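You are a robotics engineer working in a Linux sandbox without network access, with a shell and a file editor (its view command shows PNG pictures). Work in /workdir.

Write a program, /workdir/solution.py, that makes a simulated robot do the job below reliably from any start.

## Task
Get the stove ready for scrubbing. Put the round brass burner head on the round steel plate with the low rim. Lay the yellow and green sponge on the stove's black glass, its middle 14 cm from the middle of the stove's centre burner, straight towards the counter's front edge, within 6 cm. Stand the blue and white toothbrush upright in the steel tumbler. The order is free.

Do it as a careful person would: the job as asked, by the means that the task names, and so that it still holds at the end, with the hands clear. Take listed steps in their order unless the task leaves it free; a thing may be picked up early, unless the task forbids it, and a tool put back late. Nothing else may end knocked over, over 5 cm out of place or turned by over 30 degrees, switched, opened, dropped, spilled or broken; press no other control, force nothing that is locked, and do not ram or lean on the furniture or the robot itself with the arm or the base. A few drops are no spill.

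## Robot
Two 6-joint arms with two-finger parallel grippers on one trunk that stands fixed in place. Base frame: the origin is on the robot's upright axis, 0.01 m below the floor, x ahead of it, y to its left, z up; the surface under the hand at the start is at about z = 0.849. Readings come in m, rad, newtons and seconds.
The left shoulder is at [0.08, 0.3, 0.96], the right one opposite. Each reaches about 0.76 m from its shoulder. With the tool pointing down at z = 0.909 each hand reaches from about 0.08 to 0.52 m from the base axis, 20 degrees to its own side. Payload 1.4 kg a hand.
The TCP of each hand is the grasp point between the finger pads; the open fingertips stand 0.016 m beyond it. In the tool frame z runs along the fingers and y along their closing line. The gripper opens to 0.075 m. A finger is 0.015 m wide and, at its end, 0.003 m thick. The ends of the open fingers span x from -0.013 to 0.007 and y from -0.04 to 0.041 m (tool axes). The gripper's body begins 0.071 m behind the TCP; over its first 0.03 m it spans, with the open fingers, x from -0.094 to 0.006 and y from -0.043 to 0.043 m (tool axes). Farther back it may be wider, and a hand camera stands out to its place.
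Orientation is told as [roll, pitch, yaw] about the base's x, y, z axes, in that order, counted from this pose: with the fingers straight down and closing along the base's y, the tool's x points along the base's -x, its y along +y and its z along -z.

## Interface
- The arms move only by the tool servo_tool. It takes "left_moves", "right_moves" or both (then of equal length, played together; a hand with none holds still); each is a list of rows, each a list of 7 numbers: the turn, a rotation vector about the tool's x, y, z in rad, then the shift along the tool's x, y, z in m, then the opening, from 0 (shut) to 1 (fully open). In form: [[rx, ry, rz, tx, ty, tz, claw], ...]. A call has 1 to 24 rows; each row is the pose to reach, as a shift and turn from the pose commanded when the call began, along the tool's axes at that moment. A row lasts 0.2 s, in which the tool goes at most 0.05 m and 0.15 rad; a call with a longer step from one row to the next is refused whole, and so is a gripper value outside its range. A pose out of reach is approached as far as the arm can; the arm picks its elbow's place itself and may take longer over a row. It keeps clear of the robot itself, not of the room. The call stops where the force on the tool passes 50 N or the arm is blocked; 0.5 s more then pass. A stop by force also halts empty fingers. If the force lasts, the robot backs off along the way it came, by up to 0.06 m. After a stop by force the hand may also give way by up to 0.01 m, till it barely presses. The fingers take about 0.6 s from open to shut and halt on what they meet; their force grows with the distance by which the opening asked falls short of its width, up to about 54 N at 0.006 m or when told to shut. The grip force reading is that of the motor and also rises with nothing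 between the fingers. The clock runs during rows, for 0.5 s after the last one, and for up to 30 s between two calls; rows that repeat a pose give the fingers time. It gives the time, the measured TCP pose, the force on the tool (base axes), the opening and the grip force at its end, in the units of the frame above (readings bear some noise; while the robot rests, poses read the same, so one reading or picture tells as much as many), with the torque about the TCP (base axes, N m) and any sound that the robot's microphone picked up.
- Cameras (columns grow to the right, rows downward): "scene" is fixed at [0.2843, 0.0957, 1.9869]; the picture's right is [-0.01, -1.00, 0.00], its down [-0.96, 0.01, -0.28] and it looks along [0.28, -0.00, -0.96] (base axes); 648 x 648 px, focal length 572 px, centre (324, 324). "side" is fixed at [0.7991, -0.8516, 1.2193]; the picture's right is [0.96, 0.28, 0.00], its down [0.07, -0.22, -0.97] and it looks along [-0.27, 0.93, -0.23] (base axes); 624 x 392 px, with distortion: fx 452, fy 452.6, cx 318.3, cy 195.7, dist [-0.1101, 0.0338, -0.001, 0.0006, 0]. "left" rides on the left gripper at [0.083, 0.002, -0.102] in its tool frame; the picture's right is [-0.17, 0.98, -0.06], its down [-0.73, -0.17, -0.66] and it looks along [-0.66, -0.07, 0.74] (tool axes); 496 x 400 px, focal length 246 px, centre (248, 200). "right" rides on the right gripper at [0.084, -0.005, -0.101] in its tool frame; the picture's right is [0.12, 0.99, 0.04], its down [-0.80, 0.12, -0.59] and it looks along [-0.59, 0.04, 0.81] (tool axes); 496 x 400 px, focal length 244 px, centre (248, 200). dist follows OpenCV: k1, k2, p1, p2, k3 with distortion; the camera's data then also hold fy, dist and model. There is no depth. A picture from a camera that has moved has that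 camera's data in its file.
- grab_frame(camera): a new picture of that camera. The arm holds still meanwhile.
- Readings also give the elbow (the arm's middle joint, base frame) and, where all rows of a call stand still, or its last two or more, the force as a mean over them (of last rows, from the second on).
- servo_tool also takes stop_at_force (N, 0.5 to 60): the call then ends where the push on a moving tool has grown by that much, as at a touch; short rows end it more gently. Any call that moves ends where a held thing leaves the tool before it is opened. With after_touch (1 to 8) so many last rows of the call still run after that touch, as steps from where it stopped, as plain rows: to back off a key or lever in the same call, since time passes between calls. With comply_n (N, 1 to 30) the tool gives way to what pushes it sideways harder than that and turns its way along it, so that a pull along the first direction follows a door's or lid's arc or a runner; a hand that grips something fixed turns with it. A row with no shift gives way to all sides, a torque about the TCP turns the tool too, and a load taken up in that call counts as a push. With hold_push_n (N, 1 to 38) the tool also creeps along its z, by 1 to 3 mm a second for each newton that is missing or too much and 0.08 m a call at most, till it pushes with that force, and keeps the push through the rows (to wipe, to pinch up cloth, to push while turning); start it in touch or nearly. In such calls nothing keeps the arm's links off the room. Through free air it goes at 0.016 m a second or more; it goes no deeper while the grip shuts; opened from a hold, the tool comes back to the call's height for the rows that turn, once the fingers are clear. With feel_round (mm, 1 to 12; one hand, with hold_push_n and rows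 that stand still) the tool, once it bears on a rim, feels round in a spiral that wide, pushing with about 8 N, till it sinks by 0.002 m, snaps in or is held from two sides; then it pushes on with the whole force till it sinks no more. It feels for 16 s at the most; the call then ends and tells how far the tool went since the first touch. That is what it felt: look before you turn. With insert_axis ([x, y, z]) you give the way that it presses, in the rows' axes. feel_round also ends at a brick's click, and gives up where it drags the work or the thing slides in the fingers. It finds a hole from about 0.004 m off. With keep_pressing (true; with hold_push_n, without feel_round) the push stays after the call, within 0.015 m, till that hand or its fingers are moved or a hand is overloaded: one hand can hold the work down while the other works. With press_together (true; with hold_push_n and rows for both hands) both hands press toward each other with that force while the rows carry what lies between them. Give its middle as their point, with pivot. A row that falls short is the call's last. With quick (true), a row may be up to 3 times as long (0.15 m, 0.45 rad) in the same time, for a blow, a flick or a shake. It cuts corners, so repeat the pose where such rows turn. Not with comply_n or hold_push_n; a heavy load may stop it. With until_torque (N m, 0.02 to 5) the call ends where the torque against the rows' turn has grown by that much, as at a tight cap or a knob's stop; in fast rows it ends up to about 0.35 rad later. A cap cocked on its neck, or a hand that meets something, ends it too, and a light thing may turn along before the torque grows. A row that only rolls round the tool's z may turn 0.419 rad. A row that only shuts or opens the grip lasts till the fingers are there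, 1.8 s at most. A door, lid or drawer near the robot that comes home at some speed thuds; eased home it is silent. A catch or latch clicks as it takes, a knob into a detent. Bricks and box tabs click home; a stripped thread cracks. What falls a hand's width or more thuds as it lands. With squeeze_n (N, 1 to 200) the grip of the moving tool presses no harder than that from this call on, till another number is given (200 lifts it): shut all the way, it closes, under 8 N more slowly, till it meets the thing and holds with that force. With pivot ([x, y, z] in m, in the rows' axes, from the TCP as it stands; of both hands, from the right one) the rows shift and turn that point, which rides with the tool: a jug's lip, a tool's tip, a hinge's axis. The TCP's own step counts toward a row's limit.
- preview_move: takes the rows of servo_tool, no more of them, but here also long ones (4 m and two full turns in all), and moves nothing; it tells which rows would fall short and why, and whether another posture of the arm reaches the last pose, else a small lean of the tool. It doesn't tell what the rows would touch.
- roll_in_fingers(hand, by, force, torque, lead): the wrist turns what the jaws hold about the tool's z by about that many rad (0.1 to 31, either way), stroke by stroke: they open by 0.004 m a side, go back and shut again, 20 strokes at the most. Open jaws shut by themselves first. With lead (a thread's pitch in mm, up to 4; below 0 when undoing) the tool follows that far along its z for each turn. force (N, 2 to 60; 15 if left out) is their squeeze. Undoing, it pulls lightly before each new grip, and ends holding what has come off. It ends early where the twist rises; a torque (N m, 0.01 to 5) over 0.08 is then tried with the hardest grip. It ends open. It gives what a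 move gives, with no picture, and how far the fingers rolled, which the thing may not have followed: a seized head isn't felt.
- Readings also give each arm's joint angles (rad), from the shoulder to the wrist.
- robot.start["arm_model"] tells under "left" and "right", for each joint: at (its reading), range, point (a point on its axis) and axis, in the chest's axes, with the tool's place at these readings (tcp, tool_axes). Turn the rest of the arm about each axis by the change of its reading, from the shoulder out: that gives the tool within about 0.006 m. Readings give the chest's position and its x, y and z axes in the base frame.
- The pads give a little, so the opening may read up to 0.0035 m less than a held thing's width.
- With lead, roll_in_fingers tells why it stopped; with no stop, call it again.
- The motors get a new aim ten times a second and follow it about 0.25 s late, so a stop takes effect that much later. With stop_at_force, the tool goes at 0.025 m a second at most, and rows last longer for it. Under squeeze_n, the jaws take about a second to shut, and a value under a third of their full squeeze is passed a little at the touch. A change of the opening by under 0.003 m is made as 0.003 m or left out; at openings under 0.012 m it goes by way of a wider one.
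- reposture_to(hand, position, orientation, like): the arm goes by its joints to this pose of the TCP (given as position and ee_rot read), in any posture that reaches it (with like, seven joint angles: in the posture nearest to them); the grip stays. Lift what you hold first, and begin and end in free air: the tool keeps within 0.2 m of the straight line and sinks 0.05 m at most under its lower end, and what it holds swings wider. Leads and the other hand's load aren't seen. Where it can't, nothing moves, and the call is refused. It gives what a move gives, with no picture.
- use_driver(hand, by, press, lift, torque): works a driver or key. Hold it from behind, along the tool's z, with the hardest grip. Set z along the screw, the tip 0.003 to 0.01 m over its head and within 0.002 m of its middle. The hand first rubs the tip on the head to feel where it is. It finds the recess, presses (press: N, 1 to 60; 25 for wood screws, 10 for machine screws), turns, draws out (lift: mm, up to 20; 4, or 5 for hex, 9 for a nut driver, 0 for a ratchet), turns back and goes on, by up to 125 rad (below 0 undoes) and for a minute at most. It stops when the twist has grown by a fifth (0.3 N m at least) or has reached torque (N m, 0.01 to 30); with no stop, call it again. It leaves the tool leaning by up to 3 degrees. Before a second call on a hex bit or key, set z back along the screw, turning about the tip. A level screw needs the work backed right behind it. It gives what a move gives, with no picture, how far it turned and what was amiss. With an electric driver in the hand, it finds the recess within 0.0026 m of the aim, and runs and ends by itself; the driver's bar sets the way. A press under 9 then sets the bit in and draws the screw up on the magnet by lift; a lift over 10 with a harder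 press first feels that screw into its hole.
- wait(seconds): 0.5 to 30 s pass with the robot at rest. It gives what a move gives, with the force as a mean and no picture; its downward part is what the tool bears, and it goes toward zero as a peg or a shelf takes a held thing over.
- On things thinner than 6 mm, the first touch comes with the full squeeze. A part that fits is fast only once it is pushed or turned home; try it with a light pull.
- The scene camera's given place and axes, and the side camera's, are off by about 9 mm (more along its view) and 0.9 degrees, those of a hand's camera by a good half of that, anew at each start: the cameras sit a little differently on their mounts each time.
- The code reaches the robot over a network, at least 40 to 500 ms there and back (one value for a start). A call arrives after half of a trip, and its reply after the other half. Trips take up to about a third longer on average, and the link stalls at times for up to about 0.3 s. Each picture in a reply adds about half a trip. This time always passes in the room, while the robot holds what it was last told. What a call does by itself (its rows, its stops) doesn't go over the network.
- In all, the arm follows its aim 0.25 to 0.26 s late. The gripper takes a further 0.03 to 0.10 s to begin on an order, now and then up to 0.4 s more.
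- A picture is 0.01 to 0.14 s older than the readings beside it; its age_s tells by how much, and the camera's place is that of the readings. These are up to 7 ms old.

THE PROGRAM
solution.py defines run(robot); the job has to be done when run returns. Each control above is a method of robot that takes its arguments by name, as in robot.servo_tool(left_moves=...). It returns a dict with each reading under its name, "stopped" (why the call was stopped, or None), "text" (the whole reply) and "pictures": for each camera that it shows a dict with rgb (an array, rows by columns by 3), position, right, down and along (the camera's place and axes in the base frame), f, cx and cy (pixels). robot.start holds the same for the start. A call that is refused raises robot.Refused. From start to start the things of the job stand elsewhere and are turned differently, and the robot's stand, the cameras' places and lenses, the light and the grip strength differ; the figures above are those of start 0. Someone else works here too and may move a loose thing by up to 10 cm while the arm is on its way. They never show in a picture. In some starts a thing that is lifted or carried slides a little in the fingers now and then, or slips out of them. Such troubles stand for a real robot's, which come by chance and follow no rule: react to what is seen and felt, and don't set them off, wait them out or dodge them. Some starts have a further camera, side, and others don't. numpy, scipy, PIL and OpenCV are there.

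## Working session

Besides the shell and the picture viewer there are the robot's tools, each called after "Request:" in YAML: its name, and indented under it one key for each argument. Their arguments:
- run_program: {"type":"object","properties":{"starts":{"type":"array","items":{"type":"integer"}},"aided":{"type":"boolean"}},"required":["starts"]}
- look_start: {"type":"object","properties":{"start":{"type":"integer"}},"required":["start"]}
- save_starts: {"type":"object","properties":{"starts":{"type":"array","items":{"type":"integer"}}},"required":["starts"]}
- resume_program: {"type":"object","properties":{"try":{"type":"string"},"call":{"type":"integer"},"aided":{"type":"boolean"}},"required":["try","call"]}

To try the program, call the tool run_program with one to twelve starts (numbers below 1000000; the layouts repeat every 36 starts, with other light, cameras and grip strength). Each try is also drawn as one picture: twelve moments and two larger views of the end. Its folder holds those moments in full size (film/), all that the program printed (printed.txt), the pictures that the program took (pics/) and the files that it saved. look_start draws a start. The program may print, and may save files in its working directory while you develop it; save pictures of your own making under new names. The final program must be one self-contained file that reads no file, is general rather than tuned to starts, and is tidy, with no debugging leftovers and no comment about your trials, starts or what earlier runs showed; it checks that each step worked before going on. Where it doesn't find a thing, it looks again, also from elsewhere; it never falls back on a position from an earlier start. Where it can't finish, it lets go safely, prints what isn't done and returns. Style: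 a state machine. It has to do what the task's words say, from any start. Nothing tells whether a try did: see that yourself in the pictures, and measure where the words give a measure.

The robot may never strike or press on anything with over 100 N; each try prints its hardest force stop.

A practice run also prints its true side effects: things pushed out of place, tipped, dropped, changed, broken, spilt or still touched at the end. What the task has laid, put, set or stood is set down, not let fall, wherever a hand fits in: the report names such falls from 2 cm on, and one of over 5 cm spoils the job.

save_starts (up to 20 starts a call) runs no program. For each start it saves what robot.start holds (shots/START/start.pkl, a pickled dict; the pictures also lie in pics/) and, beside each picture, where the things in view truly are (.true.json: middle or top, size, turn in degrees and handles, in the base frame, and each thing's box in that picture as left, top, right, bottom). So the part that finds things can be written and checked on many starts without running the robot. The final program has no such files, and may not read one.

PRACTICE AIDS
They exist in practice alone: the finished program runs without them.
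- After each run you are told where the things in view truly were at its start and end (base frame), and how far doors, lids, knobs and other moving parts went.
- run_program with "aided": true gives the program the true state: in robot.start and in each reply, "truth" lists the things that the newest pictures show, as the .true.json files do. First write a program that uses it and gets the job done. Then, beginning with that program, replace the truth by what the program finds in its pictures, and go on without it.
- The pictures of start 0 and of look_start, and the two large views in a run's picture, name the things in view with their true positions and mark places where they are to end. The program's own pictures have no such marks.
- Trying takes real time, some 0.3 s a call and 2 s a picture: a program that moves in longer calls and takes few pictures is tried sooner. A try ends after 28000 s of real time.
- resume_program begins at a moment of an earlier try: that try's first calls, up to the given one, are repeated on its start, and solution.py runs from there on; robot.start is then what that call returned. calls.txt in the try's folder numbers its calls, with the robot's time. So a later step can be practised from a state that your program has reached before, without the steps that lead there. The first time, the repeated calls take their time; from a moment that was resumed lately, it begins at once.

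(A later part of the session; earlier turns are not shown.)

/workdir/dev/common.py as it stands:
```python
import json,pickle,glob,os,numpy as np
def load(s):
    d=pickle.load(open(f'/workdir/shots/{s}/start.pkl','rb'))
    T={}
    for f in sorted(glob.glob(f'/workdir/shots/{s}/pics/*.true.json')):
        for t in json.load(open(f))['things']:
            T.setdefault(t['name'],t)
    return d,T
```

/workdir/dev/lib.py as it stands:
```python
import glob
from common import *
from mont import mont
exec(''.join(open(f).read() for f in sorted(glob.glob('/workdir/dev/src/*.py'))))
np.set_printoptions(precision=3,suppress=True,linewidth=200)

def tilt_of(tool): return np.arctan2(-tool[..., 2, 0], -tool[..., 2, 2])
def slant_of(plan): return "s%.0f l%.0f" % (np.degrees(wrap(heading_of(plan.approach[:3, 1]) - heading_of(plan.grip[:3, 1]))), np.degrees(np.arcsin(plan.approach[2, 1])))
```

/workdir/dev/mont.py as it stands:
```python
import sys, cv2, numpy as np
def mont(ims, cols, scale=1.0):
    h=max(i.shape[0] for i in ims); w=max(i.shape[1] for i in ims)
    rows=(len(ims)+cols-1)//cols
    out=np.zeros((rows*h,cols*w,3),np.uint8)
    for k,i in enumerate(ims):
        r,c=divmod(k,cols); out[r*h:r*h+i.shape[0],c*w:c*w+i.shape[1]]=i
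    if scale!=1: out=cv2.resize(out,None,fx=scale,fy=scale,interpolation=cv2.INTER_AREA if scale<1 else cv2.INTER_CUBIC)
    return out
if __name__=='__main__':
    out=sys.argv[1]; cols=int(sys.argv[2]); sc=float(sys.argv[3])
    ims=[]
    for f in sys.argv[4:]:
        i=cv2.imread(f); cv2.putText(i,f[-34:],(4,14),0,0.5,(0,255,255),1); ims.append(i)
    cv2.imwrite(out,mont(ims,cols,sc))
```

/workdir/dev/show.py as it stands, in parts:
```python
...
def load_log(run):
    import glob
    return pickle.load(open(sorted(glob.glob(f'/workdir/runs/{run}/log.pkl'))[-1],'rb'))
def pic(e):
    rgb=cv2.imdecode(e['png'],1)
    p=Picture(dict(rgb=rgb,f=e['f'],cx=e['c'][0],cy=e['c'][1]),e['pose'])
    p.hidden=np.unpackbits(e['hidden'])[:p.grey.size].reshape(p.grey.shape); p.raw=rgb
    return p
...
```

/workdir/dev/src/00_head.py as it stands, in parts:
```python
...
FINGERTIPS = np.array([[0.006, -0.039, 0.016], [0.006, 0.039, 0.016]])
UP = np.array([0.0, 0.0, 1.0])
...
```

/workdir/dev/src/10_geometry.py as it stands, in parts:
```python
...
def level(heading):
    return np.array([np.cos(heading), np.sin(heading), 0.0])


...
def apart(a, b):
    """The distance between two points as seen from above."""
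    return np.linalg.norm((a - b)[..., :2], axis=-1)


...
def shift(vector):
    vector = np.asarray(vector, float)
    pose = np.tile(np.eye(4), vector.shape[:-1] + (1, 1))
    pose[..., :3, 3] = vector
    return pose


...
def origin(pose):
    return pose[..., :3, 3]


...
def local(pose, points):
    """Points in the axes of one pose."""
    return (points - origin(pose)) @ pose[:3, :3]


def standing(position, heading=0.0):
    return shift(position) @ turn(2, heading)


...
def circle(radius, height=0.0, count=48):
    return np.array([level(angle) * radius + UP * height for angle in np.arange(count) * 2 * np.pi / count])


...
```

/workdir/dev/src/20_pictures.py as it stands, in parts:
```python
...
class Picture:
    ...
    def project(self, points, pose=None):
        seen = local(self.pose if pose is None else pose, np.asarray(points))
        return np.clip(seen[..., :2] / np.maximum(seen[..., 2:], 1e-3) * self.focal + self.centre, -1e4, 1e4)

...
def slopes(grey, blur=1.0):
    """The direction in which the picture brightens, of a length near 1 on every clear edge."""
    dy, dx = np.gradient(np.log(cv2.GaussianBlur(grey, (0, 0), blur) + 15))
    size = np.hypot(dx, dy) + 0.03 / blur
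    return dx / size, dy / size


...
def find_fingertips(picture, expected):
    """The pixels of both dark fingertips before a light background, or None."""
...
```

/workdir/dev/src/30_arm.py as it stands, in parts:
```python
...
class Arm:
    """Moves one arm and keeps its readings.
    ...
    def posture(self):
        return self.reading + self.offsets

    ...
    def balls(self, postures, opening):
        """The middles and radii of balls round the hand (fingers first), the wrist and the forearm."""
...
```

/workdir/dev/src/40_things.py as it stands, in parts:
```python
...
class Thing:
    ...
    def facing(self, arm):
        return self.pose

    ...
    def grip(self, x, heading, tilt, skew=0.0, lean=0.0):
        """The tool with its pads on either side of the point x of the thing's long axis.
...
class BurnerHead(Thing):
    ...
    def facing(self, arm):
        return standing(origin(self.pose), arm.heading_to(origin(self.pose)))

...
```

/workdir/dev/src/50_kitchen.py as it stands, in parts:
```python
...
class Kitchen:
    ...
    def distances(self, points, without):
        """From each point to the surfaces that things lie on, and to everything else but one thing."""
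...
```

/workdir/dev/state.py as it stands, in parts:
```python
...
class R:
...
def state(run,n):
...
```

View /workdir/start0/pics/000_scene.png

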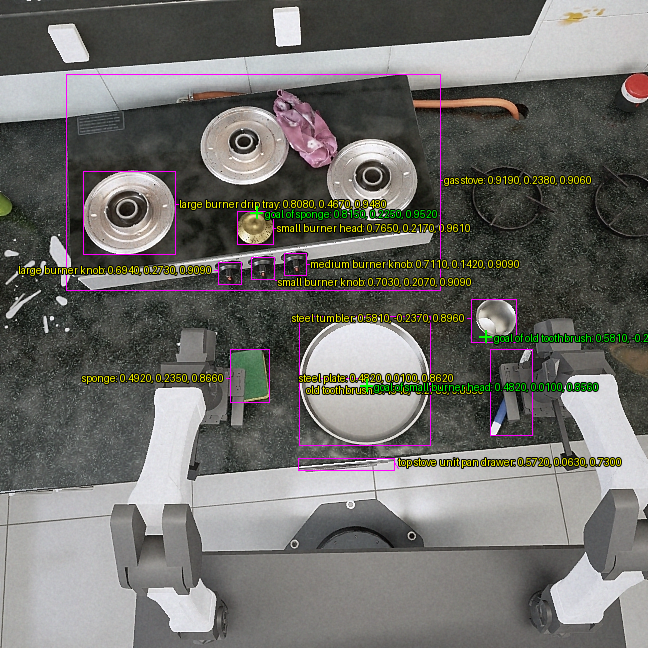

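```bash
cd /workdir/dev && ls; cat build.sh; cat debug.py; cat ed.py; cat tr.sh; cat state.py; cat recal.py; ls ../runs | tail -30
```

```text
a.png
a.py
aims.py
b.py
build.sh
cal
cal.py
cal2.py
cal3.py
cal4.py
common.py
debug.py
ed.py
exp_grip.py
fitshow.py
grips.py
heads.py
kinfit.py
kinfit2.py
lib.py
m1.png
m2.png
m2.sh
mock.py
mont.py
names.py
o0.txt
o1.txt
old
pl.py
probe_kin.py
recal.py
show.py
slides.py
slips.py
src
state.py
t.py
tr.sh
up.py
viewlog.py
#!/bin/bash
cd /workdir/dev
cat src/*.py > ../solution.py
if [ "$1" = dev ]; then cat debug.py >> ../solution.py; cat >> ../solution.py <<'F'


_run = run
def run(robot):
    import contextlib, io
    out = io.StringIO()
    try:
        with contextlib.redirect_stdout(out), contextlib.redirect_stderr(out): _run(robot)
    finally:
        open("trace.txt", "w").write(out.getvalue())
        print(*[l[:110] for l in out.getvalue().split("\n") if l.startswith(("Setback", "Traceback", "RESULT", "   ~moved")) or "NOT" in l][-6:], sep="\n")
F
fi
python3 names.py


# ---- development wrapper (not part of the final program) ----
import pickle, time, traceback
np.set_printoptions(precision=1, suppress=True, linewidth=220)
_T, _LOG, _S = {}, [], {"state": "", "n": 0, "t": 0}
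_N = {"burner head": "small burner head", "sponge": "sponge", "toothbrush": "old toothbrush"}
_MID = {"burner head": 0.012, "sponge": 0.0165, "toothbrush": 0.0085}


def tilt_of(tool):
    return np.arctan2(-tool[..., 2, 0], -tool[..., 2, 2])


def slant_of(plan):
    return "skew %.0f lean %.0f" % (np.degrees(wrap(heading_of(plan.approach[:3, 1]) - heading_of(plan.grip[:3, 1]))), np.degrees(np.arcsin(plan.approach[2, 1])))


class _Robot:
    def __init__(self, robot):
        self._r, self.start, self.Refused = robot, robot.start, robot.Refused
        self._truth(robot.start)

    def _truth(self, r):
        t = r.get("truth") or []
        for x in (t if isinstance(t, list) else t["things"]):
            old = _T.get(x["name"])
            if old and x["name"] in ("steel plate", "steel tumbler", *_N.values()) and np.linalg.norm(np.subtract(old["centre"], x["centre"])) > 0.004 and _S["state"] not in ("grasp", "transport", "set_down"):
                print("   ~moved", x["name"], old["centre"], x["centre"], "call", _S["n"])
            _T[x["name"]] = x

    def __getattr__(self, name):
        def call(**kw):
            r = getattr(self._r, name)(**kw)
            _S["n"] += 1; _S["t"] = r.get("t", _S["t"])
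            self._truth(r)
            extra = [l for l in r["text"].split("\n") if l.split(":")[0] not in self.start and "allow a turn" not in l and l != "taken" and "mean force" not in l]
            if extra or r["stopped"]: print("   !call", _S["n"], name, r["stopped"], extra)
            if _S.get("trace") and name == "servo_tool":
                h = "left" if "left_moves" in kw else "right"
                _S["trace"].append("%.1f/%.0f" % (r[h + "_position"][2] * 1000, r[h + "_contact_force"][2]))
            return r
        return call


def _wrap(cls, name, after=None, before=None):
    f = getattr(cls, name) if cls else globals()[name]
    def g(*a, **k):
        if before: before(*a, **k)
        r = f(*a, **k)
        if after:
            try: after(r, *a, **k)
            except Exception: traceback.print_exc()
        return r
    g.__name__ = name
    if cls: setattr(cls, name, g)
    else: globals()[name] = g


def _err(thing, pose=None):
    pose = thing.pose if pose is None else pose
    if pose is None: return "None"
    p = origin(pose @ shift(UP * _MID[thing.name])); t = _T.get(_N[thing.name])
    if t is None: return "at %s h%.0f" % (p * 1000, np.degrees(heading_of(pose[:3, 0])))
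    s = "err %s" % ((p - t["centre"]) * 1000)
    if thing.name == "toothbrush": s += " yaw %.0f" % np.degrees(wrap(heading_of(pose[:3, 0]) - np.radians(t["yaw"])))
    if t.get("tilt"): s += " tilt %s/%.0f" % (t["tilt"], np.degrees(np.arccos(np.clip(pose[2, 2], -1, 1))))
    return s


def _verr(p, n):
    return None if p is None else ((p - (_T[n]["centre"] if n in _T else 0))[:2] * 1000)


def _state(n):
    def before(job):
        _S["state"] = n; print("%s [call %d t %.0f cpu %.0f]" % (n.upper(), _S["n"], _S["t"], time.process_time()))
    return before


def _keep(p, cam, tool=None):
    job = _S["job"]
    _LOG.append(dict(n=_S["n"], state=_S["state"], cam=cam, pose=p.pose, tool=tool, thing=job.thing and job.thing.name, believed=job.thing and job.thing.pose, grip=job.grip,
                     hidden=np.packbits(p.hidden), truth=dict(_T), counter=job.kitchen.counter, tumbler=job.kitchen.tumbler.place, stove=job.kitchen.stove, edge=job.kitchen.edge, plate=job.kitchen.plate.place,
                     png=cv2.imencode(".png", _S["shot"]["rgb"])[1], f=p.focal, c=p.centre + .5))


for _n in ("raise_hands", "map_room", "survey", "search", "choose", "approach", "align", "grasp", "transport", "set_down", "recover", "inspect", "let_go", "withdraw", "calibrate_arm"):
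    if hasattr(Job, _n): _wrap(Job, _n, before=_state(_n))
_wrap(Picture, "__init__", before=lambda p, shot, pose: _S.update(shot=shot))
_wrap(Arm, "look", lambda p, a: _keep(p, a.hand, a.pose))
_wrap(Job, "scene", lambda p, j: _keep(p, "scene"))
_found = lambda r, j, *a, **k: print("   found plate", _verr(j.kitchen.plate.place, "steel plate"), "tumbler", _verr(j.kitchen.tumbler.place, "steel tumbler"), *["| %s %s" % (t.name[:6], "DONE " * bool(t.done()) + _err(t)) for t in j.kitchen.things])
_wrap(Job, "survey", _found); _wrap(Job, "find_missing", _found)
_wrap(None, "speckle_ties", lambda r, *a: _S.update(ties=len(r)))
_wrap(Vessel, "follow", lambda r, v, p: print("   follow %.3f" % v.radius, r, _S["discs"]))
_wrap(Vessel, "sight", lambda r, v, p: print("   sight", r, _verr(v.place, "steel tumbler"), _S["discs"]))
_wrap(Job, "anchor", lambda r, j, p: np.any(d := j.arm.kinematics.base - j.arm.kinematics_with(j.arm.offsets).base) and print("   anchor", d * 1000))
_wrap(Toothbrush, "handle_shows", lambda r, *a: print("   handle shows", r))
_wrap(Job, "take_arm", lambda r, j, a: _S["state"] != "search" and print("   calib", a.hand, np.degrees(a.offsets), "mount", (origin(a.mount) - origin(a.told_mount)) * 1000, "counter %.4f" % j.kitchen.counter, _T.get("gas stove", {}).get("foot_top_z"), "ties", _S.get("ties"),
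      "stove", _verr(origin(j.kitchen.stove @ shift([-.034, 0, 0])), "gas stove"), "goal", j.kitchen.sponge_goal() * 1000, "edge %.1f" % np.degrees(heading_of(j.kitchen.edge[:3, 0]))))
_wrap(None, "speckle_matches", lambda r, p, *a: print("   matches", len(r), "of", len(p), "pictures"))
_wrap(None, "fit_outline", lambda r, *a, **k: _S.update(fit=r[0], misfit=r[1], scale=np.nan if r[0] is None else np.linalg.norm(r[0][:3, 0])))
_wrap(Thing, "aim", lambda r, t, p: print("   aim", r, "misfit %.2f scale %.3f" % (_S["misfit"], _S["scale"]), _err(t)))
_wrap(Toothbrush, "shifted", lambda r, t, p, tool, grip: print("   shifted", r, "misfit %.2f" % _S["misfit"], "assumed", _err(t, tool @ inverse(grip)), "| swing %.0f" % np.degrees(rotation_of(inverse(tool) @ _S["fit"] @ grip)[1]), "slide", origin(inverse(tool) @ _S["fit"] @ grip) * 1000))
_wrap(Arm, "shut", lambda r, a, s: print("   shut", _S["n"] - _S["n0"], "%.4f" % a.opening, a.reply[a.hand + "_grip_force"]), lambda *a: _S.update(n0=_S["n"]))
_wrap(Kitchen, "plan", lambda r, k, t, f: print("   plan", t.name, r and ("cost %.2f" % r.cost, r.arm.hand, "tilt %.0f" % np.degrees(tilt_of(r.grip)), "x %.3f" % r.grip[0, 3], "q", np.degrees(r.arm.kinematics.posture(t.facing(r.arm) @ r.approach)).round(), slant_of(r), "stop", None if r.stopover is None else origin(r.stopover) * 1000)))
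_wrap(Job, "over_target", lambda _, j: (r := j.target) is not None and _S["state"] == "transport" and print("   target", origin(r) * 1000, "tilt %.0f" % np.degrees(tilt_of(r)), "q", np.degrees(j.arm.kinematics.posture(r)).round(), "room %.3f" % j.kitchen.clearance(j.arm, j.arm.kinematics.posture(r), j.thing.claw, j.thing, None, True)))
_wrap(None, "bright_discs", lambda r, *a: _S.update(discs=["%.2f" % d[0] for d in r[:2]]))
_wrap(Arm, "settle", lambda r, a, pose, *x: print("   settle", _S["n"] - _S["n0"], "miss", origin(inverse(a.pose) @ pose) * 1000), lambda *a: _S.update(n0=_S["n"]))
_wrap(Arm, "touch_down", lambda r, a, pose, *x: (print("   touch %.1f" % (r * 1000), "miss", origin(inverse(a.pose) @ pose) * 1000, *_S["trace"]), _S.update(trace=None)), lambda *a: _S.update(trace=["z:"]))


_PLAYS = []
_wrap(Arm, "play", lambda r, a, c, **k: _PLAYS.append(dict(n=_S["n"], t=_S["t"], state=_S["state"], hand=a.hand, base=a.nominal.base, true_base=a.kinematics.base, offsets=a.offsets, rows=len(c), command=a.command, reading=a.reading, opening=a.opening,
      force=a.reply[a.hand + "_contact_force"], grip=a.reply[a.hand + "_grip_force"], held=_S["job"].grip is not None, thing=_S["job"].thing and _S["job"].thing.name, truth={n: _T.get(n) for n in (*_N.values(), "steel tumbler")})))


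def run(robot):
    job = _S["job"] = Job(_Robot(robot))
    try:
        job.run()
    except Exception:
        print(traceback.format_exc())
    k = job.kitchen
    if "gas stove" in _T and k.edge is not None:
        st = _T["gas stove"]; burner = np.array(st["centre"]) + level(np.radians(st["yaw"] + 90)) * .034; c = lambda n: np.array(_T[n]["centre"])
        print("RESULT head %.0f z%.0f t%s | sponge %.0f b%.0f z%.0f | brush %.0f z%.0f t%s tumbler t%s" % (1000 * apart(c("small burner head"), c("steel plate")), 1000 * (c("small burner head") - c("steel plate"))[2], _T["small burner head"].get("tilt"),
              1000 * apart(c("sponge"), burner - k.edge[:3, 0] * .14), 1000 * apart(c("sponge"), burner), 1000 * (c("sponge")[2] - st["foot_top_z"][0]), 1000 * apart(c("old toothbrush"), c("steel tumbler")), 1000 * (c("old toothbrush")[2] - st["foot_top_z"][0]), _T["old toothbrush"].get("tilt"), _T["steel tumbler"].get("tilt")), "| tries", *job.tries.values())
    pickle.dump(_LOG, open("log.pkl", "wb"))
    pickle.dump(_PLAYS, open("plays.pkl", "wb"))
def sub(path, old, new, count=1):
    s=open(path).read(); assert old in s, (path, old[:70]); open(path,'w').write(s.replace(old,new,count))
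def between(path, a, b, new):
    s=open(path).read(); i=s.index(a); j=s.index(b,i+1) if b else len(s); open(path,'w').write(s[:i]+new+s[j:])
H,G,P,A,T,K,J=['/workdir/dev/src/'+n for n in '00_head.py 10_geometry.py 20_pictures.py 30_arm.py 40_things.py 50_kitchen.py 60_job.py'.split()]
D='/workdir/dev/debug.py'
#!/bin/bash
# tr.sh RUN from_call to_call
awk -v a=${2:-0} -v b=${3:-99999} '/^[A-Z_]+ \[call/{n=$3+0} n>=a&&n<=b' /workdir/runs/$1/trace.txt | sed 's/  */ /g; s/ cpu [0-9]*//; s/array//; s/\[ /[/g; s/'"'"'//g; s/\.,/,/g' | grep -v "follow.*False" | awk '/^[A-Z_]+ \[call/{printf "\n%s %s:",substr($1,1,5),$3; next}{printf "%s;",substr($0,1,'${W:-170}')}'; echo
"""state(run, n): a Job as it was at a logged picture"""
from show import *
class R:
    Refused=KeyError
def state(run,n):
    e=next(e for e in load_log(run) if e['n']>=n); r=R(); r.start=pickle.load(open('/workdir/shots/0/start.pkl','rb'))
    j=Job(r); k=j.kitchen; k.counter,k.stove,k.edge,k.plate.place,k.tumbler.place=[e[x] for x in ('counter','stove','edge','plate','tumbler')]
    for t in k.things:
        x=e['truth'][N[t.name]]; t.pose=k.resting(standing(x['centre'],np.radians(x.get('yaw') or 0)))
        if t.name==e['thing']:
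            j.thing=t
            if e['believed'] is not None: t.pose=e['believed']
    for a in j.arms: a.reading=a.kinematics.posture(j.rest_pose(a,1.2))
    return j
"""recal.py RUNS: repeats each calibration from the logged pictures"""
from state import *
import lib
def recal(run,hand,L):
    es=[e for e in L if e['cam']==hand and e['state'] in('choose','search')]
    if not es: return
    k0=L.index(es[0]); es=list(itertools.takewhile(lambda e:e['cam']==hand,L[k0:]))[:9]; sc=L[k0-1]
    r=R(); s=run.split('start')[1]; r.start=pickle.load(open(f'/workdir/shots/{s}/start.pkl','rb'))
    j=Job(r); k=j.kitchen; e=es[0]; k.counter,k.stove,k.edge,k.plate.place,k.tumbler.place=[e[x] for x in ('counter','stove','edge','plate','tumbler')]
    a=j.arms[hand=='right']; it=iter(es)
    def look():
        e=next(it); a.reading=a.nominal.posture(e['tool']); return pic(e)
    a.look=look; a.set_claw=j.go=lambda *x:None; j.calibration_poses=lambda a:[0]*it.__length_hint__()
    scene=pic(sc); scene.pose=camera_pose(r.start['pictures']['scene']); info={}
    f=lib.speckle_matches; lib.speckle_matches=lambda *x:info.setdefault('m',f(*x))
    g=lib.robust_fit
    def rf(mis,sp):
        p=g(mis,sp); info.setdefault('res',mis(p)); return p
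    lib.robust_fit=rf
    j.calibrate(a,scene); lib.speckle_matches=f; lib.robust_fit=g
    st=e['truth']['gas stove']; stove=find_stove(scene,a.counter)
    return dict(arm=a,info=info,es=es,counter=1000*(a.counter-st['foot_top_z'][0]),stove=1000*(origin(stove@shift([-.034,0,0]))-st['centre'])[:2])
if __name__=='__main__':
    np.set_printoptions(formatter={'float':lambda v:'%.1f'%v})
    for run in sys.argv[1:]:
        run=run.split('/')[-1]; L=load_log(run)
        for hand in('left','right'):
            r=recal(run,hand,L)
            if r:
                res=r['info']['res']; print(run,hand,'n',len(r['es']),'pairs',len(r['info']['m']),'res %.2f'%(4*np.median(np.abs(res[:-4]))),'tips',res[-4:]*.5,np.degrees(r['arm'].offsets[1:]),'counter %.1f'%r['counter'],r['stove'])
                if len(sys.argv)==2 and hand=='left': cv2.imwrite('m1.png',mont([draw(e)[...,::-1] for e in r['es']],4,.6))
012_start10
012_start11
012_start12
012_start2
012_start9
013_start9
014_start9
015_start9
016_start1
016_start13
016_start14
016_start15
016_start17
016_start18
016_start22
016_start24
016_start26
016_start9
017_start14
017_start9
018_start15
018_start19
018_start20
018_start21
018_start22
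018_start23
018_start25
018_start27
018_start28
018_start29
```

```bash
cd /workdir/dev && cat show.py | head -50; cat > a.py <<'E'
from show import *
ims=[cv2.imread(f'/workdir/shots/{s}/pics/000_scene.png')[40:560] for s in (25,27,29,22,23,28)]
cv2.imwrite('m1.png',mont(ims,3,.75))
E
python3 a.py; W=200 ./tr.sh 018_start25 0 140 | cut -c1-330 | head -40
```

```text
"""show.py run sel out [cols scale]: montage of logged pictures with believed model (magenta) and true centre (cyan). sel: comma list of call numbers or state/thing filter"""
from lib import *
import pickle,sys
from mont import mont
N={"burner head": "small burner head", "sponge": "sponge", "toothbrush": "old toothbrush"}
C={"burner head":BurnerHead,"sponge":Sponge,"toothbrush":Toothbrush}
def load_log(run):
    import glob
    return pickle.load(open(sorted(glob.glob(f'/workdir/runs/{run}/log.pkl'))[-1],'rb'))
def pic(e):
    rgb=cv2.imdecode(e['png'],1)
    p=Picture(dict(rgb=rgb,f=e['f'],cx=e['c'][0],cy=e['c'][1]),e['pose'])
    p.hidden=np.unpackbits(e['hidden'])[:p.grey.size].reshape(p.grey.shape); p.raw=rgb
    return p
def draw(e,marks=True):
    p=pic(e); im=p.raw.copy()
    if marks:
        cs,_=cv2.findContours(p.hidden,cv2.RETR_LIST,cv2.CHAIN_APPROX_NONE); cv2.drawContours(im,cs,-1,(255,128,0),1)
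        if e['thing'] and e['cam']!='scene':
            pose=e['believed'] if e['grip'] is None else e['tool']@inverse(e['grip'])
            if pose is not None:
                cv2.polylines(im,[cv2.convexHull(p.project(carry(pose,C[e['thing']].model)).astype(np.int32))],True,(255,0,255),1)
    cv2.putText(im,'%d %s'%(e['n'],e['state']),(4,16),0,.55,(255,255,0),1)
    return im
if __name__=='__main__':
    L=load_log(sys.argv[1]); sel=sys.argv[2].split(',')
    if sel==['list']:
        print([(e['n'],e['state'][:5],e['cam'][0]) for e in L]); sys.exit()
    es=[e for e in L if str(e['n']) in sel]
    m=mont([draw(e,len(sys.argv)<6)[...,::-1] for e in es],int(sys.argv[3]) if len(sys.argv)>3 else 3,float(sys.argv[4]) if len(sys.argv)>4 else 1)
    cv2.imwrite('/workdir/dev/m1.png',m)

RAISE 0:
MAP_R 4:
SURVE 5: found plate [2.8 -14. ] tumbler [0.9 -15.5] | burner err [6.4 -16.4 -8. ] | sponge err [7.4 -15.5 -7.5] | toothb err [-1.6 -16.5 -7.5] yaw -1;
CHOOS 8: plan burner head (cost 4.10, left, tilt 75, x -0.004, q, ([-2, 64, 44, -3, 0, 0.]), skew 0 lean 0, stop, None); matches 21 of 7 pictures; calib left [0. 0.2 0.1 -0.7 -0.8 0.1] mount [7.6 -0.9 0.9] counter 0.8428 [0.848, 0.962] ties 102 stove [2.8 -0.4] goal [836.6 309.1 942.8] edge 2.2;
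SURVE 26: found plate [1. -2.6] tumbler [3.3 -4.7] | burner err [2.5 0.5 -5.2] | sponge err [1.7 -1. -4.7] | toothb err [2.6 -4.9 -4.7] yaw -1;
CHOOS 28: plan burner head (cost 4.18, left, tilt 78, x -0.004, q, ([-5, 65, 44, -7, -21, -5.]), skew 17 lean 0, stop, None);
APPRO 28: aim True misfit 0.42 scale 0.997 err [12.1 3.3 -1.1]; anchor [-7.7 -2.3 -3.3];
CHOOS 33: plan burner head (cost 5.06, left, tilt 81, x -0.004, q, ([-5, 68, 41, -9, -22, -4.]), skew 17 lean 0, stop, None);
APPRO 33: aim True misfit 0.28 scale 1.000 err [5.5 4.1 -4.4]; anchor [-7.7 -2.3 -3.3];
ALIGN 37: settle 0 miss [-2.9 -0.7 -0.3]; aim False misfit 3.39 scale 0.997 err [5.5 4.1 -4.4];Setback: the burner head is gone from under the hand;
RECOV 40:
SURVE 41: found plate [1. -2.6] tumbler [3.3 -4.7] | burner err [2.5 0.5 -5.2] | sponge err [1.3 -0.6 -4.7] | toothb err [2.6 -4.9 -4.7] yaw -1;
CHOOS 43: plan burner head (cost 4.43, left, tilt 78, x -0.004, q, ([-5, 65, 44, -7, -21, -5.]), skew 17 lean 0, stop, None);
APPRO 43: aim True misfit 0.42 scale 0.997 err [12.9 3.7 -1.5]; anchor [-8.3 -2.5 -3. ];
CHOOS 48: plan burner head (cost 5.21, left, tilt 78, x -0.004, q, ([-1, 66, 43, -7, -0, -0.]), skew 0 lean 0, stop, None);
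APPRO 48: aim True misfit 0.50 scale 1.000 err [1.4 0.8 -5.2]; anchor [-8.3 -2.5 -3. ];
ALIGN 52: settle 0 miss [-2.9 -0.6 -0.8]; aim False misfit 4.90 scale 0.993 err [1.4 0.8 -5.2];Setback: the burner head is gone from under the hand;
RECOV 55:
SURVE 56: found plate [1. -2.6] tumbler [3.3 -4.7] | burner err [2.5 0.5 -5.2] | sponge err [1.2 -0.5 -4.7] | toothb err [2.6 -4.9 -4.7] yaw -1;
CHOOS 58: plan burner head (cost 4.43, left, tilt 78, x -0.004, q, ([-5, 65, 44, -7, -21, -5.]), skew 17 lean 0, stop, None);
APPRO 58: aim True misfit 0.31 scale 0.997 err [12. 3.2 -1.6]; anchor [-7.6 -2.2 -2.9];
CHOOS 63: plan burner head (cost 5.30, left, tilt 81, x -0.004, q, ([-5, 68, 41, -9, -22, -4.]), skew 17 lean 0, stop, None);
APPRO 63: aim True misfit 0.35 scale 0.999 err [4.9 2.6 -3.3]; anchor [-7.6 -2.2 -2.9];
ALIGN 67: settle 2 miss [-2.9 -0. 0.2]; aim True misfit 2.39 scale 0.992 err [5.2 -4.3 4.7];
CHOOS 72: plan burner head (cost 4.22, left, tilt 78, x -0.004, q, ([-1, 66, 41, -5, 0, 0.]), skew 0 lean 0, stop, None);
APPRO 72: aim True misfit 0.40 scale 1.003 err [4.9 1. -4. ]; anchor [-7.4 -6.4 4. ];
ALIGN 77: settle 2 miss [-2.9 -0.4 -1.1]; aim False misfit 5.38 scale 0.989 err [5.1 -3.2 3. ];Setback: the burner head is gone from under the hand;
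RECOV 82:
SURVE 83: found plate [1. -2.6] tumbler [3.3 -4.7] | burner err [2.5 0.5 -5.2] | sponge err [1.5 -0.6 -4.7] | toothb err [2.6 -4.9 -4.7] yaw -1;
CHOOS 85: plan burner head (cost 4.43, left, tilt 78, x -0.004, q, ([-5, 65, 44, -7, -21, -5.]), skew 17 lean 0, stop, None);
APPRO 85: aim True misfit 0.38 scale 0.998 err [11.5 3.1 -1.7]; anchor [-7.2 -2.1 -2.8];
CHOOS 90: plan burner head (cost 5.25, left, tilt 81, x -0.004, q, ([-5, 68, 41, -10, -22, -4.]), skew 17 lean 0, stop, None);
APPRO 90: aim True misfit 0.45 scale 0.999 err [5.1 4.6 -3.8]; anchor [-7.2 -2.1 -2.8];
ALIGN 94: settle 2 miss [-2.3 -0.6 -1.1]; aim False misfit 3.64 scale 0.990 err [5.1 4.6 -3.8];Setback: the burner head is gone from under the hand;
RECOV 99:
SURVE 100: found plate [1. -2.6] tumbler [3.3 -4.7] | burner err [2.5 0.5 -5.2] | sponge err [1.4 -0.2 -4.7] | toothb err [2.6 -4.9 -4.7] yaw -1;
CHOOS 102: plan burner head (cost 5.18, left, tilt 78, x -0.004, q, ([-5, 65, 44, -7, -21, -5.]), skew 17 lean 0, stop, None);
APPRO 102: aim True misfit 0.41 scale 0.997 err [11.6 3.1 -1.6]; anchor [-7.2 -2.1 -2.9];
CHOOS 107: plan burner head (cost 6.00, left, tilt 81, x -0.004, q, ([-5, 68, 41, -10, -22, -4.]), skew 17 lean 0, stop, None);
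```

View /workdir/dev/m1.png

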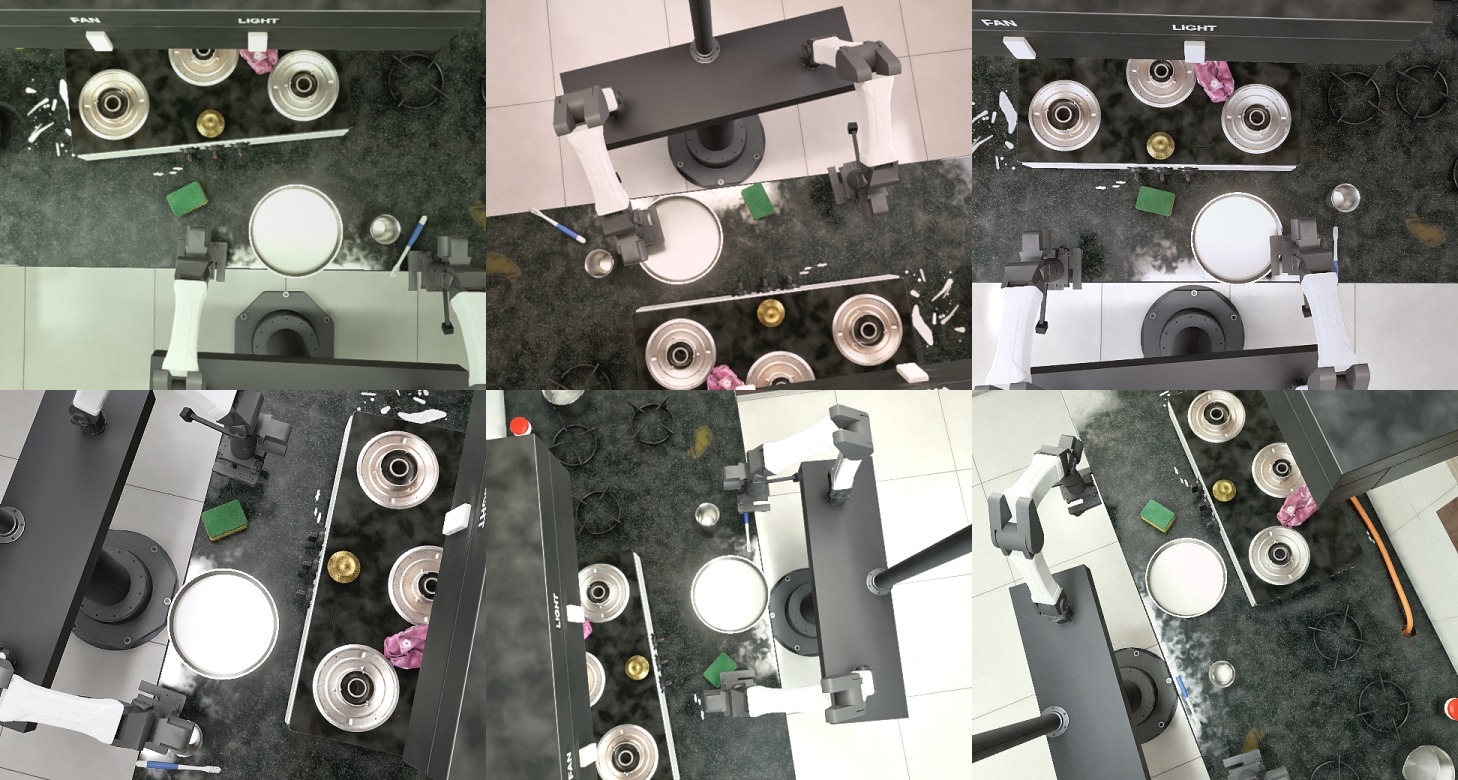

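```bash
cd /workdir/dev && cat lib.py | head; cat > a.py <<'E'
from state import *
import json
np.set_printoptions(precision=3,suppress=True,linewidth=200)
out=[]
for s in range(36):
    T={x['name']:x for x in (lambda t:t if isinstance(t,list) else t['things'])(json.load(open(f'/workdir/shots/{s}/pics/000_scene.true.json')))}
    h=np.array(T['small burner head']['centre']); st=T['gas stove']; S=standing(np.array(st['centre'])+level(np.radians(st['yaw']+90))*.034,np.radians(st['yaw']+90))
    out.append('%d:%.0f(%.0f,%.0f)'%(s,1000*min(apart(h,np.array([.06,y,0])) for y in(.3,-.3)),*(1000*local(S,h)[:2])))
print(*out)
for run,n in (('018_start25',30),('018_start29',27),('016_start1',30)):
    j=state(run,n); k=j.kitchen; t=k.head; a=j.arms[0]; print(run,local(k.stove,origin(t.pose)),local(k.stove,origin(k.sponge.pose)), a.kinematics.base, origin(a.mount))
    for x in (0,-.006):
      for tilt in range(63,84,3):
        p=t.facing(a)@t.grip(np.array(x),np.array(0.),np.radians(np.array(tilt))); q=a.kinematics.posture(p)
        m,r=a.balls(q,.075); s,o=k.distances(m,t); 
        print(x,tilt,'elbow %.0f hover %.0f'%(np.degrees(q[2]),np.degrees(a.kinematics.posture(shift(UP*.03)@p)[2])),'cam',local(k.stove,m[-6]),'room %.3f %.3f'%((s-r)[18:].min(),(o-r).min()),(s-r)[18:].argmin(),(o-r).argmin()-18)
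E
python3 a.py; grep -B1 -A12 '"small burner knob"' ../shots/25/pics/000_scene.true.json | tr -d ' \n' | cut -c1-400
```

```text
import glob
from common import *
from mont import mont
exec(''.join(open(f).read() for f in sorted(glob.glob('/workdir/dev/src/*.py'))))
np.set_printoptions(precision=3,suppress=True,linewidth=200)

def tilt_of(tool): return np.arctan2(-tool[..., 2, 0], -tool[..., 2, 2])
def slant_of(plan): return "s%.0f l%.0f" % (np.degrees(wrap(heading_of(plan.approach[:3, 1]) - heading_of(plan.grip[:3, 1]))), np.degrees(np.arcsin(plan.approach[2, 1])))
0:710(-189,-2) 1:726(-189,-2) 2:568(-189,-2) 3:607(-190,-2) 4:693(-189,-1) 5:636(-189,-2) 6:678(-189,-2) 7:597(-189,-1) 8:667(-190,-1) 9:667(-190,-0) 10:568(-189,-1) 11:683(-189,-1) 12:699(-189,-0) 13:562(-190,-1) 14:614(-203,13) 15:702(-189,-2) 16:707(-189,-1) 17:662(-189,-1) 18:695(-189,-0) 19:713(-189,-2) 20:702(-189,-2) 21:645(-189,-1) 22:687(-190,-1) 23:677(-189,-1) 24:662(-190,-2) 25:727(-189,-1) 26:626(-190,1) 27:728(-189,-2) 28:612(-189,-1) 29:729(-189,-1) 30:600(-189,-0) 31:663(-190,-2) 32:633(-189,-1) 33:726(-190,-0) 34:576(-189,-0) 35:702(-190,-1)
018_start25 [-0.189 -0.     0.1  ] [-0.37  0.09  0.  ] [0.06 0.3  0.96] [ 0.082  0.003 -0.102]
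0 63 elbow 14 hover 14 cam [-0.344  0.029  0.078] room 0.049 0.014 2 -18
0 66 elbow 14 hover 14 cam [-0.333  0.027  0.073] room 0.044 0.016 2 -18
0 69 elbow 29 hover 14 cam [-0.326  0.026  0.067] room 0.040 0.018 2 -18
0 72 elbow 40 hover 31 cam [-0.323  0.025  0.059] room 0.037 0.017 2 -18
0 75 elbow 47 hover 41 cam [-0.321  0.025  0.051] room 0.033 0.016 2 16
0 78 elbow 52 hover 48 cam [-0.317  0.024  0.044] room 0.026 0.014 16 16
0 81 elbow 57 hover 53 cam [-0.314  0.024  0.037] room 0.019 0.014 16 16
-0.006 63 elbow 14 hover 14 cam [-0.345  0.029  0.08 ] room 0.051 0.015 2 -18
-0.006 66 elbow 19 hover 14 cam [-0.334  0.027  0.075] room 0.046 0.018 2 -18
-0.006 69 elbow 37 hover 24 cam [-0.332  0.027  0.067] room 0.043 0.018 2 -18
-0.006 72 elbow 45 hover 38 cam [-0.329  0.026  0.059] room 0.040 0.017 2 -18
-0.006 75 elbow 51 hover 46 cam [-0.326  0.026  0.051] room 0.033 0.014 16 16
-0.006 78 elbow 56 hover 52 cam [-0.323  0.025  0.044] room 0.026 0.011 16 16
-0.006 81 elbow 60 hover 57 cam [-0.32   0.025  0.037] room 0.019 0.011 16 16
018_start29 [-0.207  0.004  0.109] [-0.325  0.022  0.   ] [0.06 0.3  0.96] [ 0.082  0.003 -0.102]
0 63 elbow 25 hover 14 cam [-0.342  0.052  0.091] room 0.059 0.027 2 -18
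0 66 elbow 39 hover 27 cam [-0.34   0.052  0.084] room 0.056 0.027 2 -18
0 69 elbow 47 hover 40 cam [-0.338  0.051  0.076] room 0.053 0.025 2 16
0 72 elbow 53 hover 48 cam [-0.336  0.05   0.068] room 0.050 0.017 2 16
0 75 elbow 59 hover 54 cam [-0.333  0.049  0.06 ] room 0.042 0.009 16 16
0 78 elbow 63 hover 59 cam [-0.33   0.048  0.053] room 0.035 0.002 16 16
0 81 elbow 66 hover 63 cam [-0.327  0.047  0.046] room 0.028 -0.005 16 16
-0.006 63 elbow 34 hover 14 cam [-0.348  0.054  0.091] room 0.062 0.027 2 -18
-0.006 66 elbow 44 hover 35 cam [-0.346  0.054  0.084] room 0.059 0.027 2 -18
-0.006 69 elbow 51 hover 45 cam [-0.344  0.053  0.076] room 0.056 0.025 2 16
-0.006 72 elbow 57 hover 52 cam [-0.342  0.052  0.068] room 0.050 0.017 16 16
-0.006 75 elbow 62 hover 58 cam [-0.339  0.051  0.06 ] room 0.042 0.009 16 16
-0.006 78 elbow 66 hover 63 cam [-0.336  0.05   0.053] room 0.035 0.002 16 16
-0.006 81 elbow 69 hover 66 cam [-0.332  0.049  0.046] room 0.028 -0.005 16 16
016_start1 [-0.184 -0.005  0.1  ] [-0.389  0.043  0.   ] [0.06 0.3  0.96] [ 0.082  0.003 -0.102]
0 63 elbow 14 hover 14 cam [-0.333  0.014  0.08 ] room 0.046 0.016 2 -18
0 66 elbow 24 hover 14 cam [-0.324  0.013  0.075] room 0.042 0.018 2 -18
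0 69 elbow 38 hover 27 cam [-0.322  0.013  0.067] room 0.039 0.018 2 -18
0 72 elbow 46 hover 40 cam [-0.319  0.013  0.059] room 0.035 0.017 2 -18
0 75 elbow 52 hover 47 cam [-0.317  0.012  0.051] room 0.032 0.015 2 16
0 78 elbow 57 hover 53 cam [-0.313  0.012  0.044] room 0.026 0.015 16 16
0 81 elbow 61 hover 58 cam [-0.31   0.012  0.037] room 0.019 0.015 16 16
-0.006 63 elbow 14 hover 14 cam [-0.334  0.014  0.082] room 0.048 0.017 2 -18
-0.006 66 elbow 34 hover 14 cam [-0.33   0.014  0.075] room 0.045 0.018 2 -18
-0.006 69 elbow 44 hover 36 cam [-0.328  0.013  0.067] room 0.041 0.018 2 -18
-0.006 72 elbow 51 hover 45 cam [-0.325  0.013  0.059] room 0.038 0.014 2 16
-0.006 75 elbow 56 hover 52 cam [-0.322  0.013  0.051] room 0.033 0.011 16 16
-0.006 78 elbow 61 hover 57 cam [-0.319  0.013  0.044] room 0.026 0.009 16 16
-0.006 81 elbow 64 hover 61 cam [-0.316  0.012  0.037] room 0.019 0.011 16 16
{"time_s":0.0,"things":[{"name":"smallburnerhead","centre":[0.787,0.287,0.96],"size":[0.069,0.069,0.024],"yaw":-82.0,"tilt":0,"foot_top_z":[0.948,0.972],"box":[263,186,299,223]},{"name":"steelplate","centre":[0.522,0.053,0.861],"size":[0.254,0.248,0.026],"yaw":24.0,"tilt":0,"foot_top_z":[0.848,0.874],"box":[332,286,457,411]},{"name":"sponge","centre":[0.597,0.351,0.864],"corners":[[0.645,0.326,0.8
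```

```bash
cd /workdir/dev && cat > tips.py <<'E'
from state import *
def cal_sets():
    for run in sorted(glob.glob('/workdir/runs/01[0-9]_*')+glob.glob('/workdir/runs/02*')):
        run=run.split('/')[-1]
        try: L=load_log(run)
        except Exception: continue
        s=run.split('start')[1]
        if int(s)>39: continue
        for hand in('left','right'):
            es=[e for e in L if e['cam']==hand and e['state'] in('choose','search')]
            if not es: continue
            k0=L.index(es[0]); es=list(itertools.takewhile(lambda e:e['cam']==hand,L[k0:]))[:9]
            yield s,hand,es
if __name__=='__main__':
    S={(s,h):es for s,h,es in cal_sets()}
    pickle.dump(S,open('tips.pkl','wb')); print(len(S),sorted(S))
E
python3 tips.py; cat > a.py <<'E'
from state import *
S=pickle.load(open('tips.pkl','rb')); ims=[]
for key in (('27','left'),('25','left'),('22','right')):
    es=S[key]; r=R(); r.start=pickle.load(open(f'/workdir/shots/{key[0]}/start.pkl','rb')); a=Arm(r,key[1])
    ps=[pic(e) for e in es]; ex=ps[0].project(FINGERTIPS,a.mount)
    g=np.mean([np.hypot(*slopes(p.grey)) for p in ps],0)*255
    for im in [ps[0].raw,ps[1].raw,ps[4].raw,np.dstack([g]*3).astype(np.uint8)]:
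        for x,y in np.round(ex).astype(int):
            w=cv2.resize(im[y-32:y+40,x-32:x+32],None,fx=3,fy=3,interpolation=cv2.INTER_NEAREST); cv2.circle(w,(97,97),2,(255,0,0),-1); ims.append(w[...,::-1])
cv2.imwrite('m1.png',mont(ims,8,1))
E
python3 a.py
```

```text
49 [('1', 'left'), ('1', 'right'), ('10', 'left'), ('11', 'left'), ('11', 'right'), ('12', 'left'), ('12', 'right'), ('13', 'left'), ('13', 'right'), ('14', 'left'), ('14', 'right'), ('15', 'right'), ('17', 'left'), ('17', 'right'), ('18', 'left'), ('18', 'right'), ('19', 'left'), ('19', 'right'), ('2', 'left'), ('20', 'left'), ('20', 'right'), ('21', 'left'), ('21', 'right'), ('22', 'left'), ('22', 'right'), ('23', 'left'), ('23', 'right'), ('24', 'left'), ('24', 'right'), ('25', 'left'), ('25', 'right'), ('26', 'right'), ('27', 'left'), ('27', 'right'), ('28', 'left'), ('28', 'right'), ('29', 'left'), ('29', 'right'), ('3', 'left'), ('3', 'right'), ('4', 'left'), ('4', 'right'), ('5', 'left'), ('5', 'right'), ('6', 'left'), ('6', 'right'), ('7', 'left'), ('9', 'left'), ('9', 'right')]
```

View /workdir/dev/m1.png

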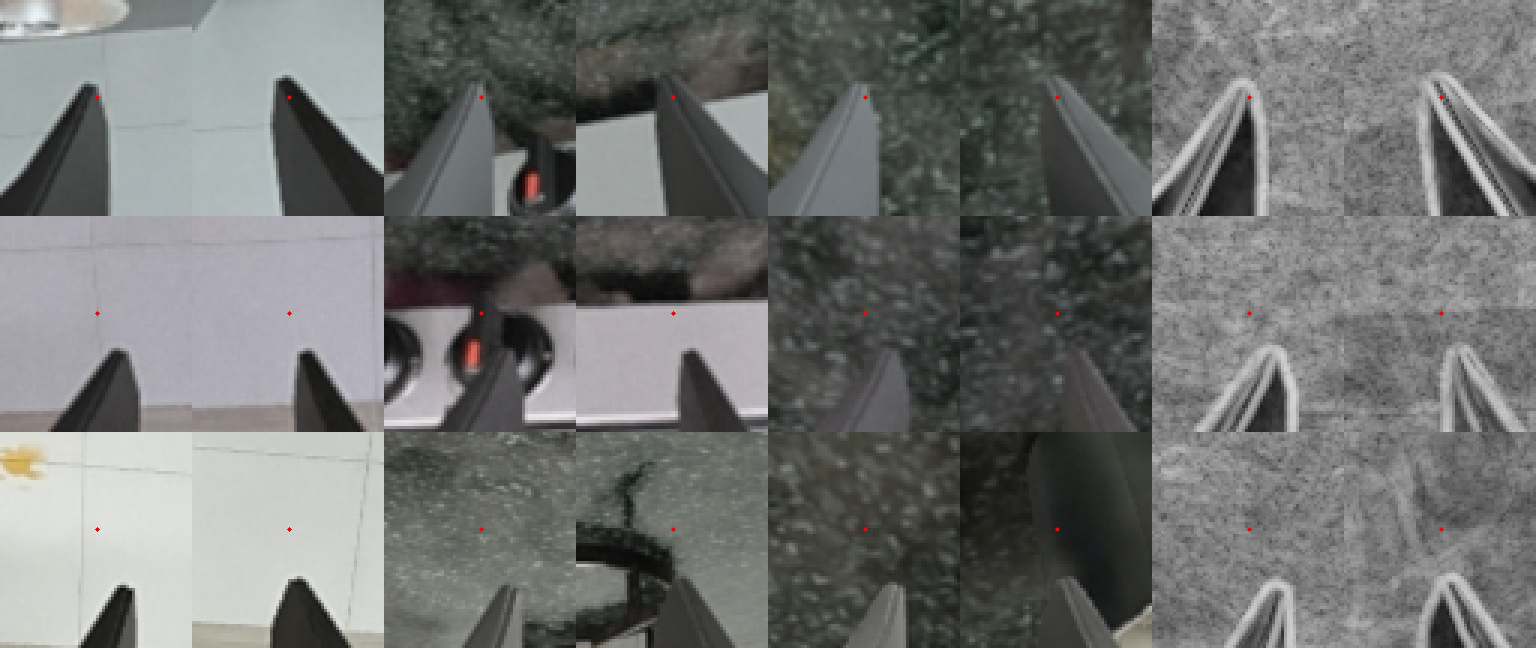

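```bash
cd /workdir/dev && cat > a.py <<'E'
from state import *
np.set_printoptions(formatter={'float':lambda v:'%.1f'%v})
S=pickle.load(open('tips.pkl','rb')); out=[]
for key,es in sorted(S.items()):
    r=R(); r.start=pickle.load(open(f'/workdir/shots/{key[0]}/start.pkl','rb')); a=Arm(r,key[1])
    p=pic(es[0]); ex=p.project(FINGERTIPS,a.mount); t=find_fingertips(p,ex)
    out.append('%s%s n%d@%d %s'%(key[0],key[1][0],len(es),es[0]['n'],None if t is None else (t-ex).ravel()))
print(*out,sep=' | ')
E
python3 a.py; python3 recal.py 018_start27; python3 show.py 018_start27 list | cut -c1-500
```

```text
1l n8@12 [-5.3 -5.6 1.1 -5.9] | 1r n8@104 [-0.9 1.6 -4.2 2.3] | 10l n8@12 [-8.5 3.5 -8.4 2.6] | 11l n8@12 [-5.8 12.6 -6.2 14.2] | 11r n8@100 [-5.4 -0.5 -0.4 -1.6] | 12l n8@12 [-1.9 -3.3 1.0 -3.3] | 12r n8@99 [-7.2 3.0 -5.2 3.7] | 13l n8@12 [-16.7 1.3 3.4 2.7] | 13r n8@100 [-1.3 21.0 -6.9 20.1] | 14l n8@12 [4.6 3.8 -0.7 4.5] | 14r n8@115 [-9.1 -5.4 0.9 -4.5] | 15r n8@12 [-9.0 14.7 -3.7 15.3] | 17l n8@12 [-1.9 13.6 2.0 14.0] | 17r n8@92 [9.5 -2.8 26.3 -1.0] | 18l n8@12 [-1.6 -2.5 1.1 -4.4] | 18r n8@101 [-31.1 4.8 -7.3 5.5] | 19l n8@12 [-0.2 -3.0 4.4 -3.5] | 19r n8@112 [-5.7 3.7 -12.7 2.3] | 2l n8@12 [-6.1 -0.5 -7.3 -0.6] | 20l n8@12 [2.3 7.0 -3.3 5.1] | 20r n8@158 [3.7 5.7 -2.0 5.7] | 21l n8@12 [7.5 7.6 9.3 7.6] | 21r n8@150 [3.8 12.7 2.7 12.3] | 22l n8@12 [-14.8 -1.8 -6.8 -2.4] | 22r n9@118 [9.3 19.1 3.0 16.4] | 23l n8@12 [-7.4 -8.1 0.1 -12.6] | 23r n8@129 [1.3 15.2 2.6 16.8] | 24l n8@12 [-5.0 16.6 -0.0 17.3] | 24r n8@126 [-6.2 -2.9 -1.3 -2.9] | 25l n8@12 [6.3 12.6 5.7 12.4] | 25r n8@132 [6.3 5.1 13.3 5.7] | 26r n8@12 [-1.1 13.1 -5.2 11.9] | 27l n8@12 [-3.9 -4.4 -1.4 -6.2] | 27r n8@32 [-4.8 -2.6 -1.2 -1.3] | 28l n8@12 [7.9 1.3 4.6 2.2] | 28r n9@76 [-5.7 -5.8 13.5 -6.9] | 29l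 n8@12 [-22.3 -1.4 -8.3 -2.1] | 29r n8@96 [1.0 14.7 0.2 14.9] | 3l n8@12 [-2.7 -3.9 10.7 -4.3] | 3r n9@144 [-4.5 2.6 0.9 3.7] | 4l n8@12 [-3.1 3.4 0.1 3.8] | 4r n8@226 [-3.9 -10.0 -14.3 -10.7] | 5l n8@12 [-6.3 -8.0 -3.8 -8.1] | 5r n8@99 [-5.5 15.2 4.3 14.6] | 6l n8@12 [2.8 -4.3 11.0 -4.6] | 6r n8@136 [1.2 -4.2 -6.5 -5.3] | 7l n8@12 [-0.1 14.2 7.9 12.9] | 9l n8@12 [-1.6 -4.0 -0.1 -5.7] | 9r n8@111 [5.1 -5.7 0.7 -5.4]
018_start27 left n 8 pairs 21 res 0.44 tips [4.3 6.7 0.2 8.5] [1.0 1.1 4.3 -1.7 0.1] counter -14.1 [27.1 -10.3]
018_start27 right n 8 pairs 21 res 0.56 tips [0.2 0.7 -3.0 0.1] [0.3 0.0 -3.2 1.3 -1.4] counter -1.8 [-0.9 -3.9]
[(5, 'map_r', 's'), (8, 'surve', 's'), (9, 'choos', 's'), (12, 'choos', 'l'), (14, 'choos', 'l'), (16, 'choos', 'l'), (18, 'choos', 'l'), (20, 'choos', 'l'), (22, 'choos', 'l'), (24, 'choos', 'l'), (26, 'choos', 'l'), (28, 'surve', 's'), (29, 'choos', 's'), (32, 'choos', 'r'), (34, 'choos', 'r'), (36, 'choos', 'r'), (38, 'choos', 'r'), (40, 'choos', 'r'), (42, 'choos', 'r'), (44, 'choos', 'r'), (46, 'choos', 'r'), (48, 'surve', 's'), (49, 'choos', 's'), (50, 'surve', 's'), (51, 'choos', 's'), (5
```

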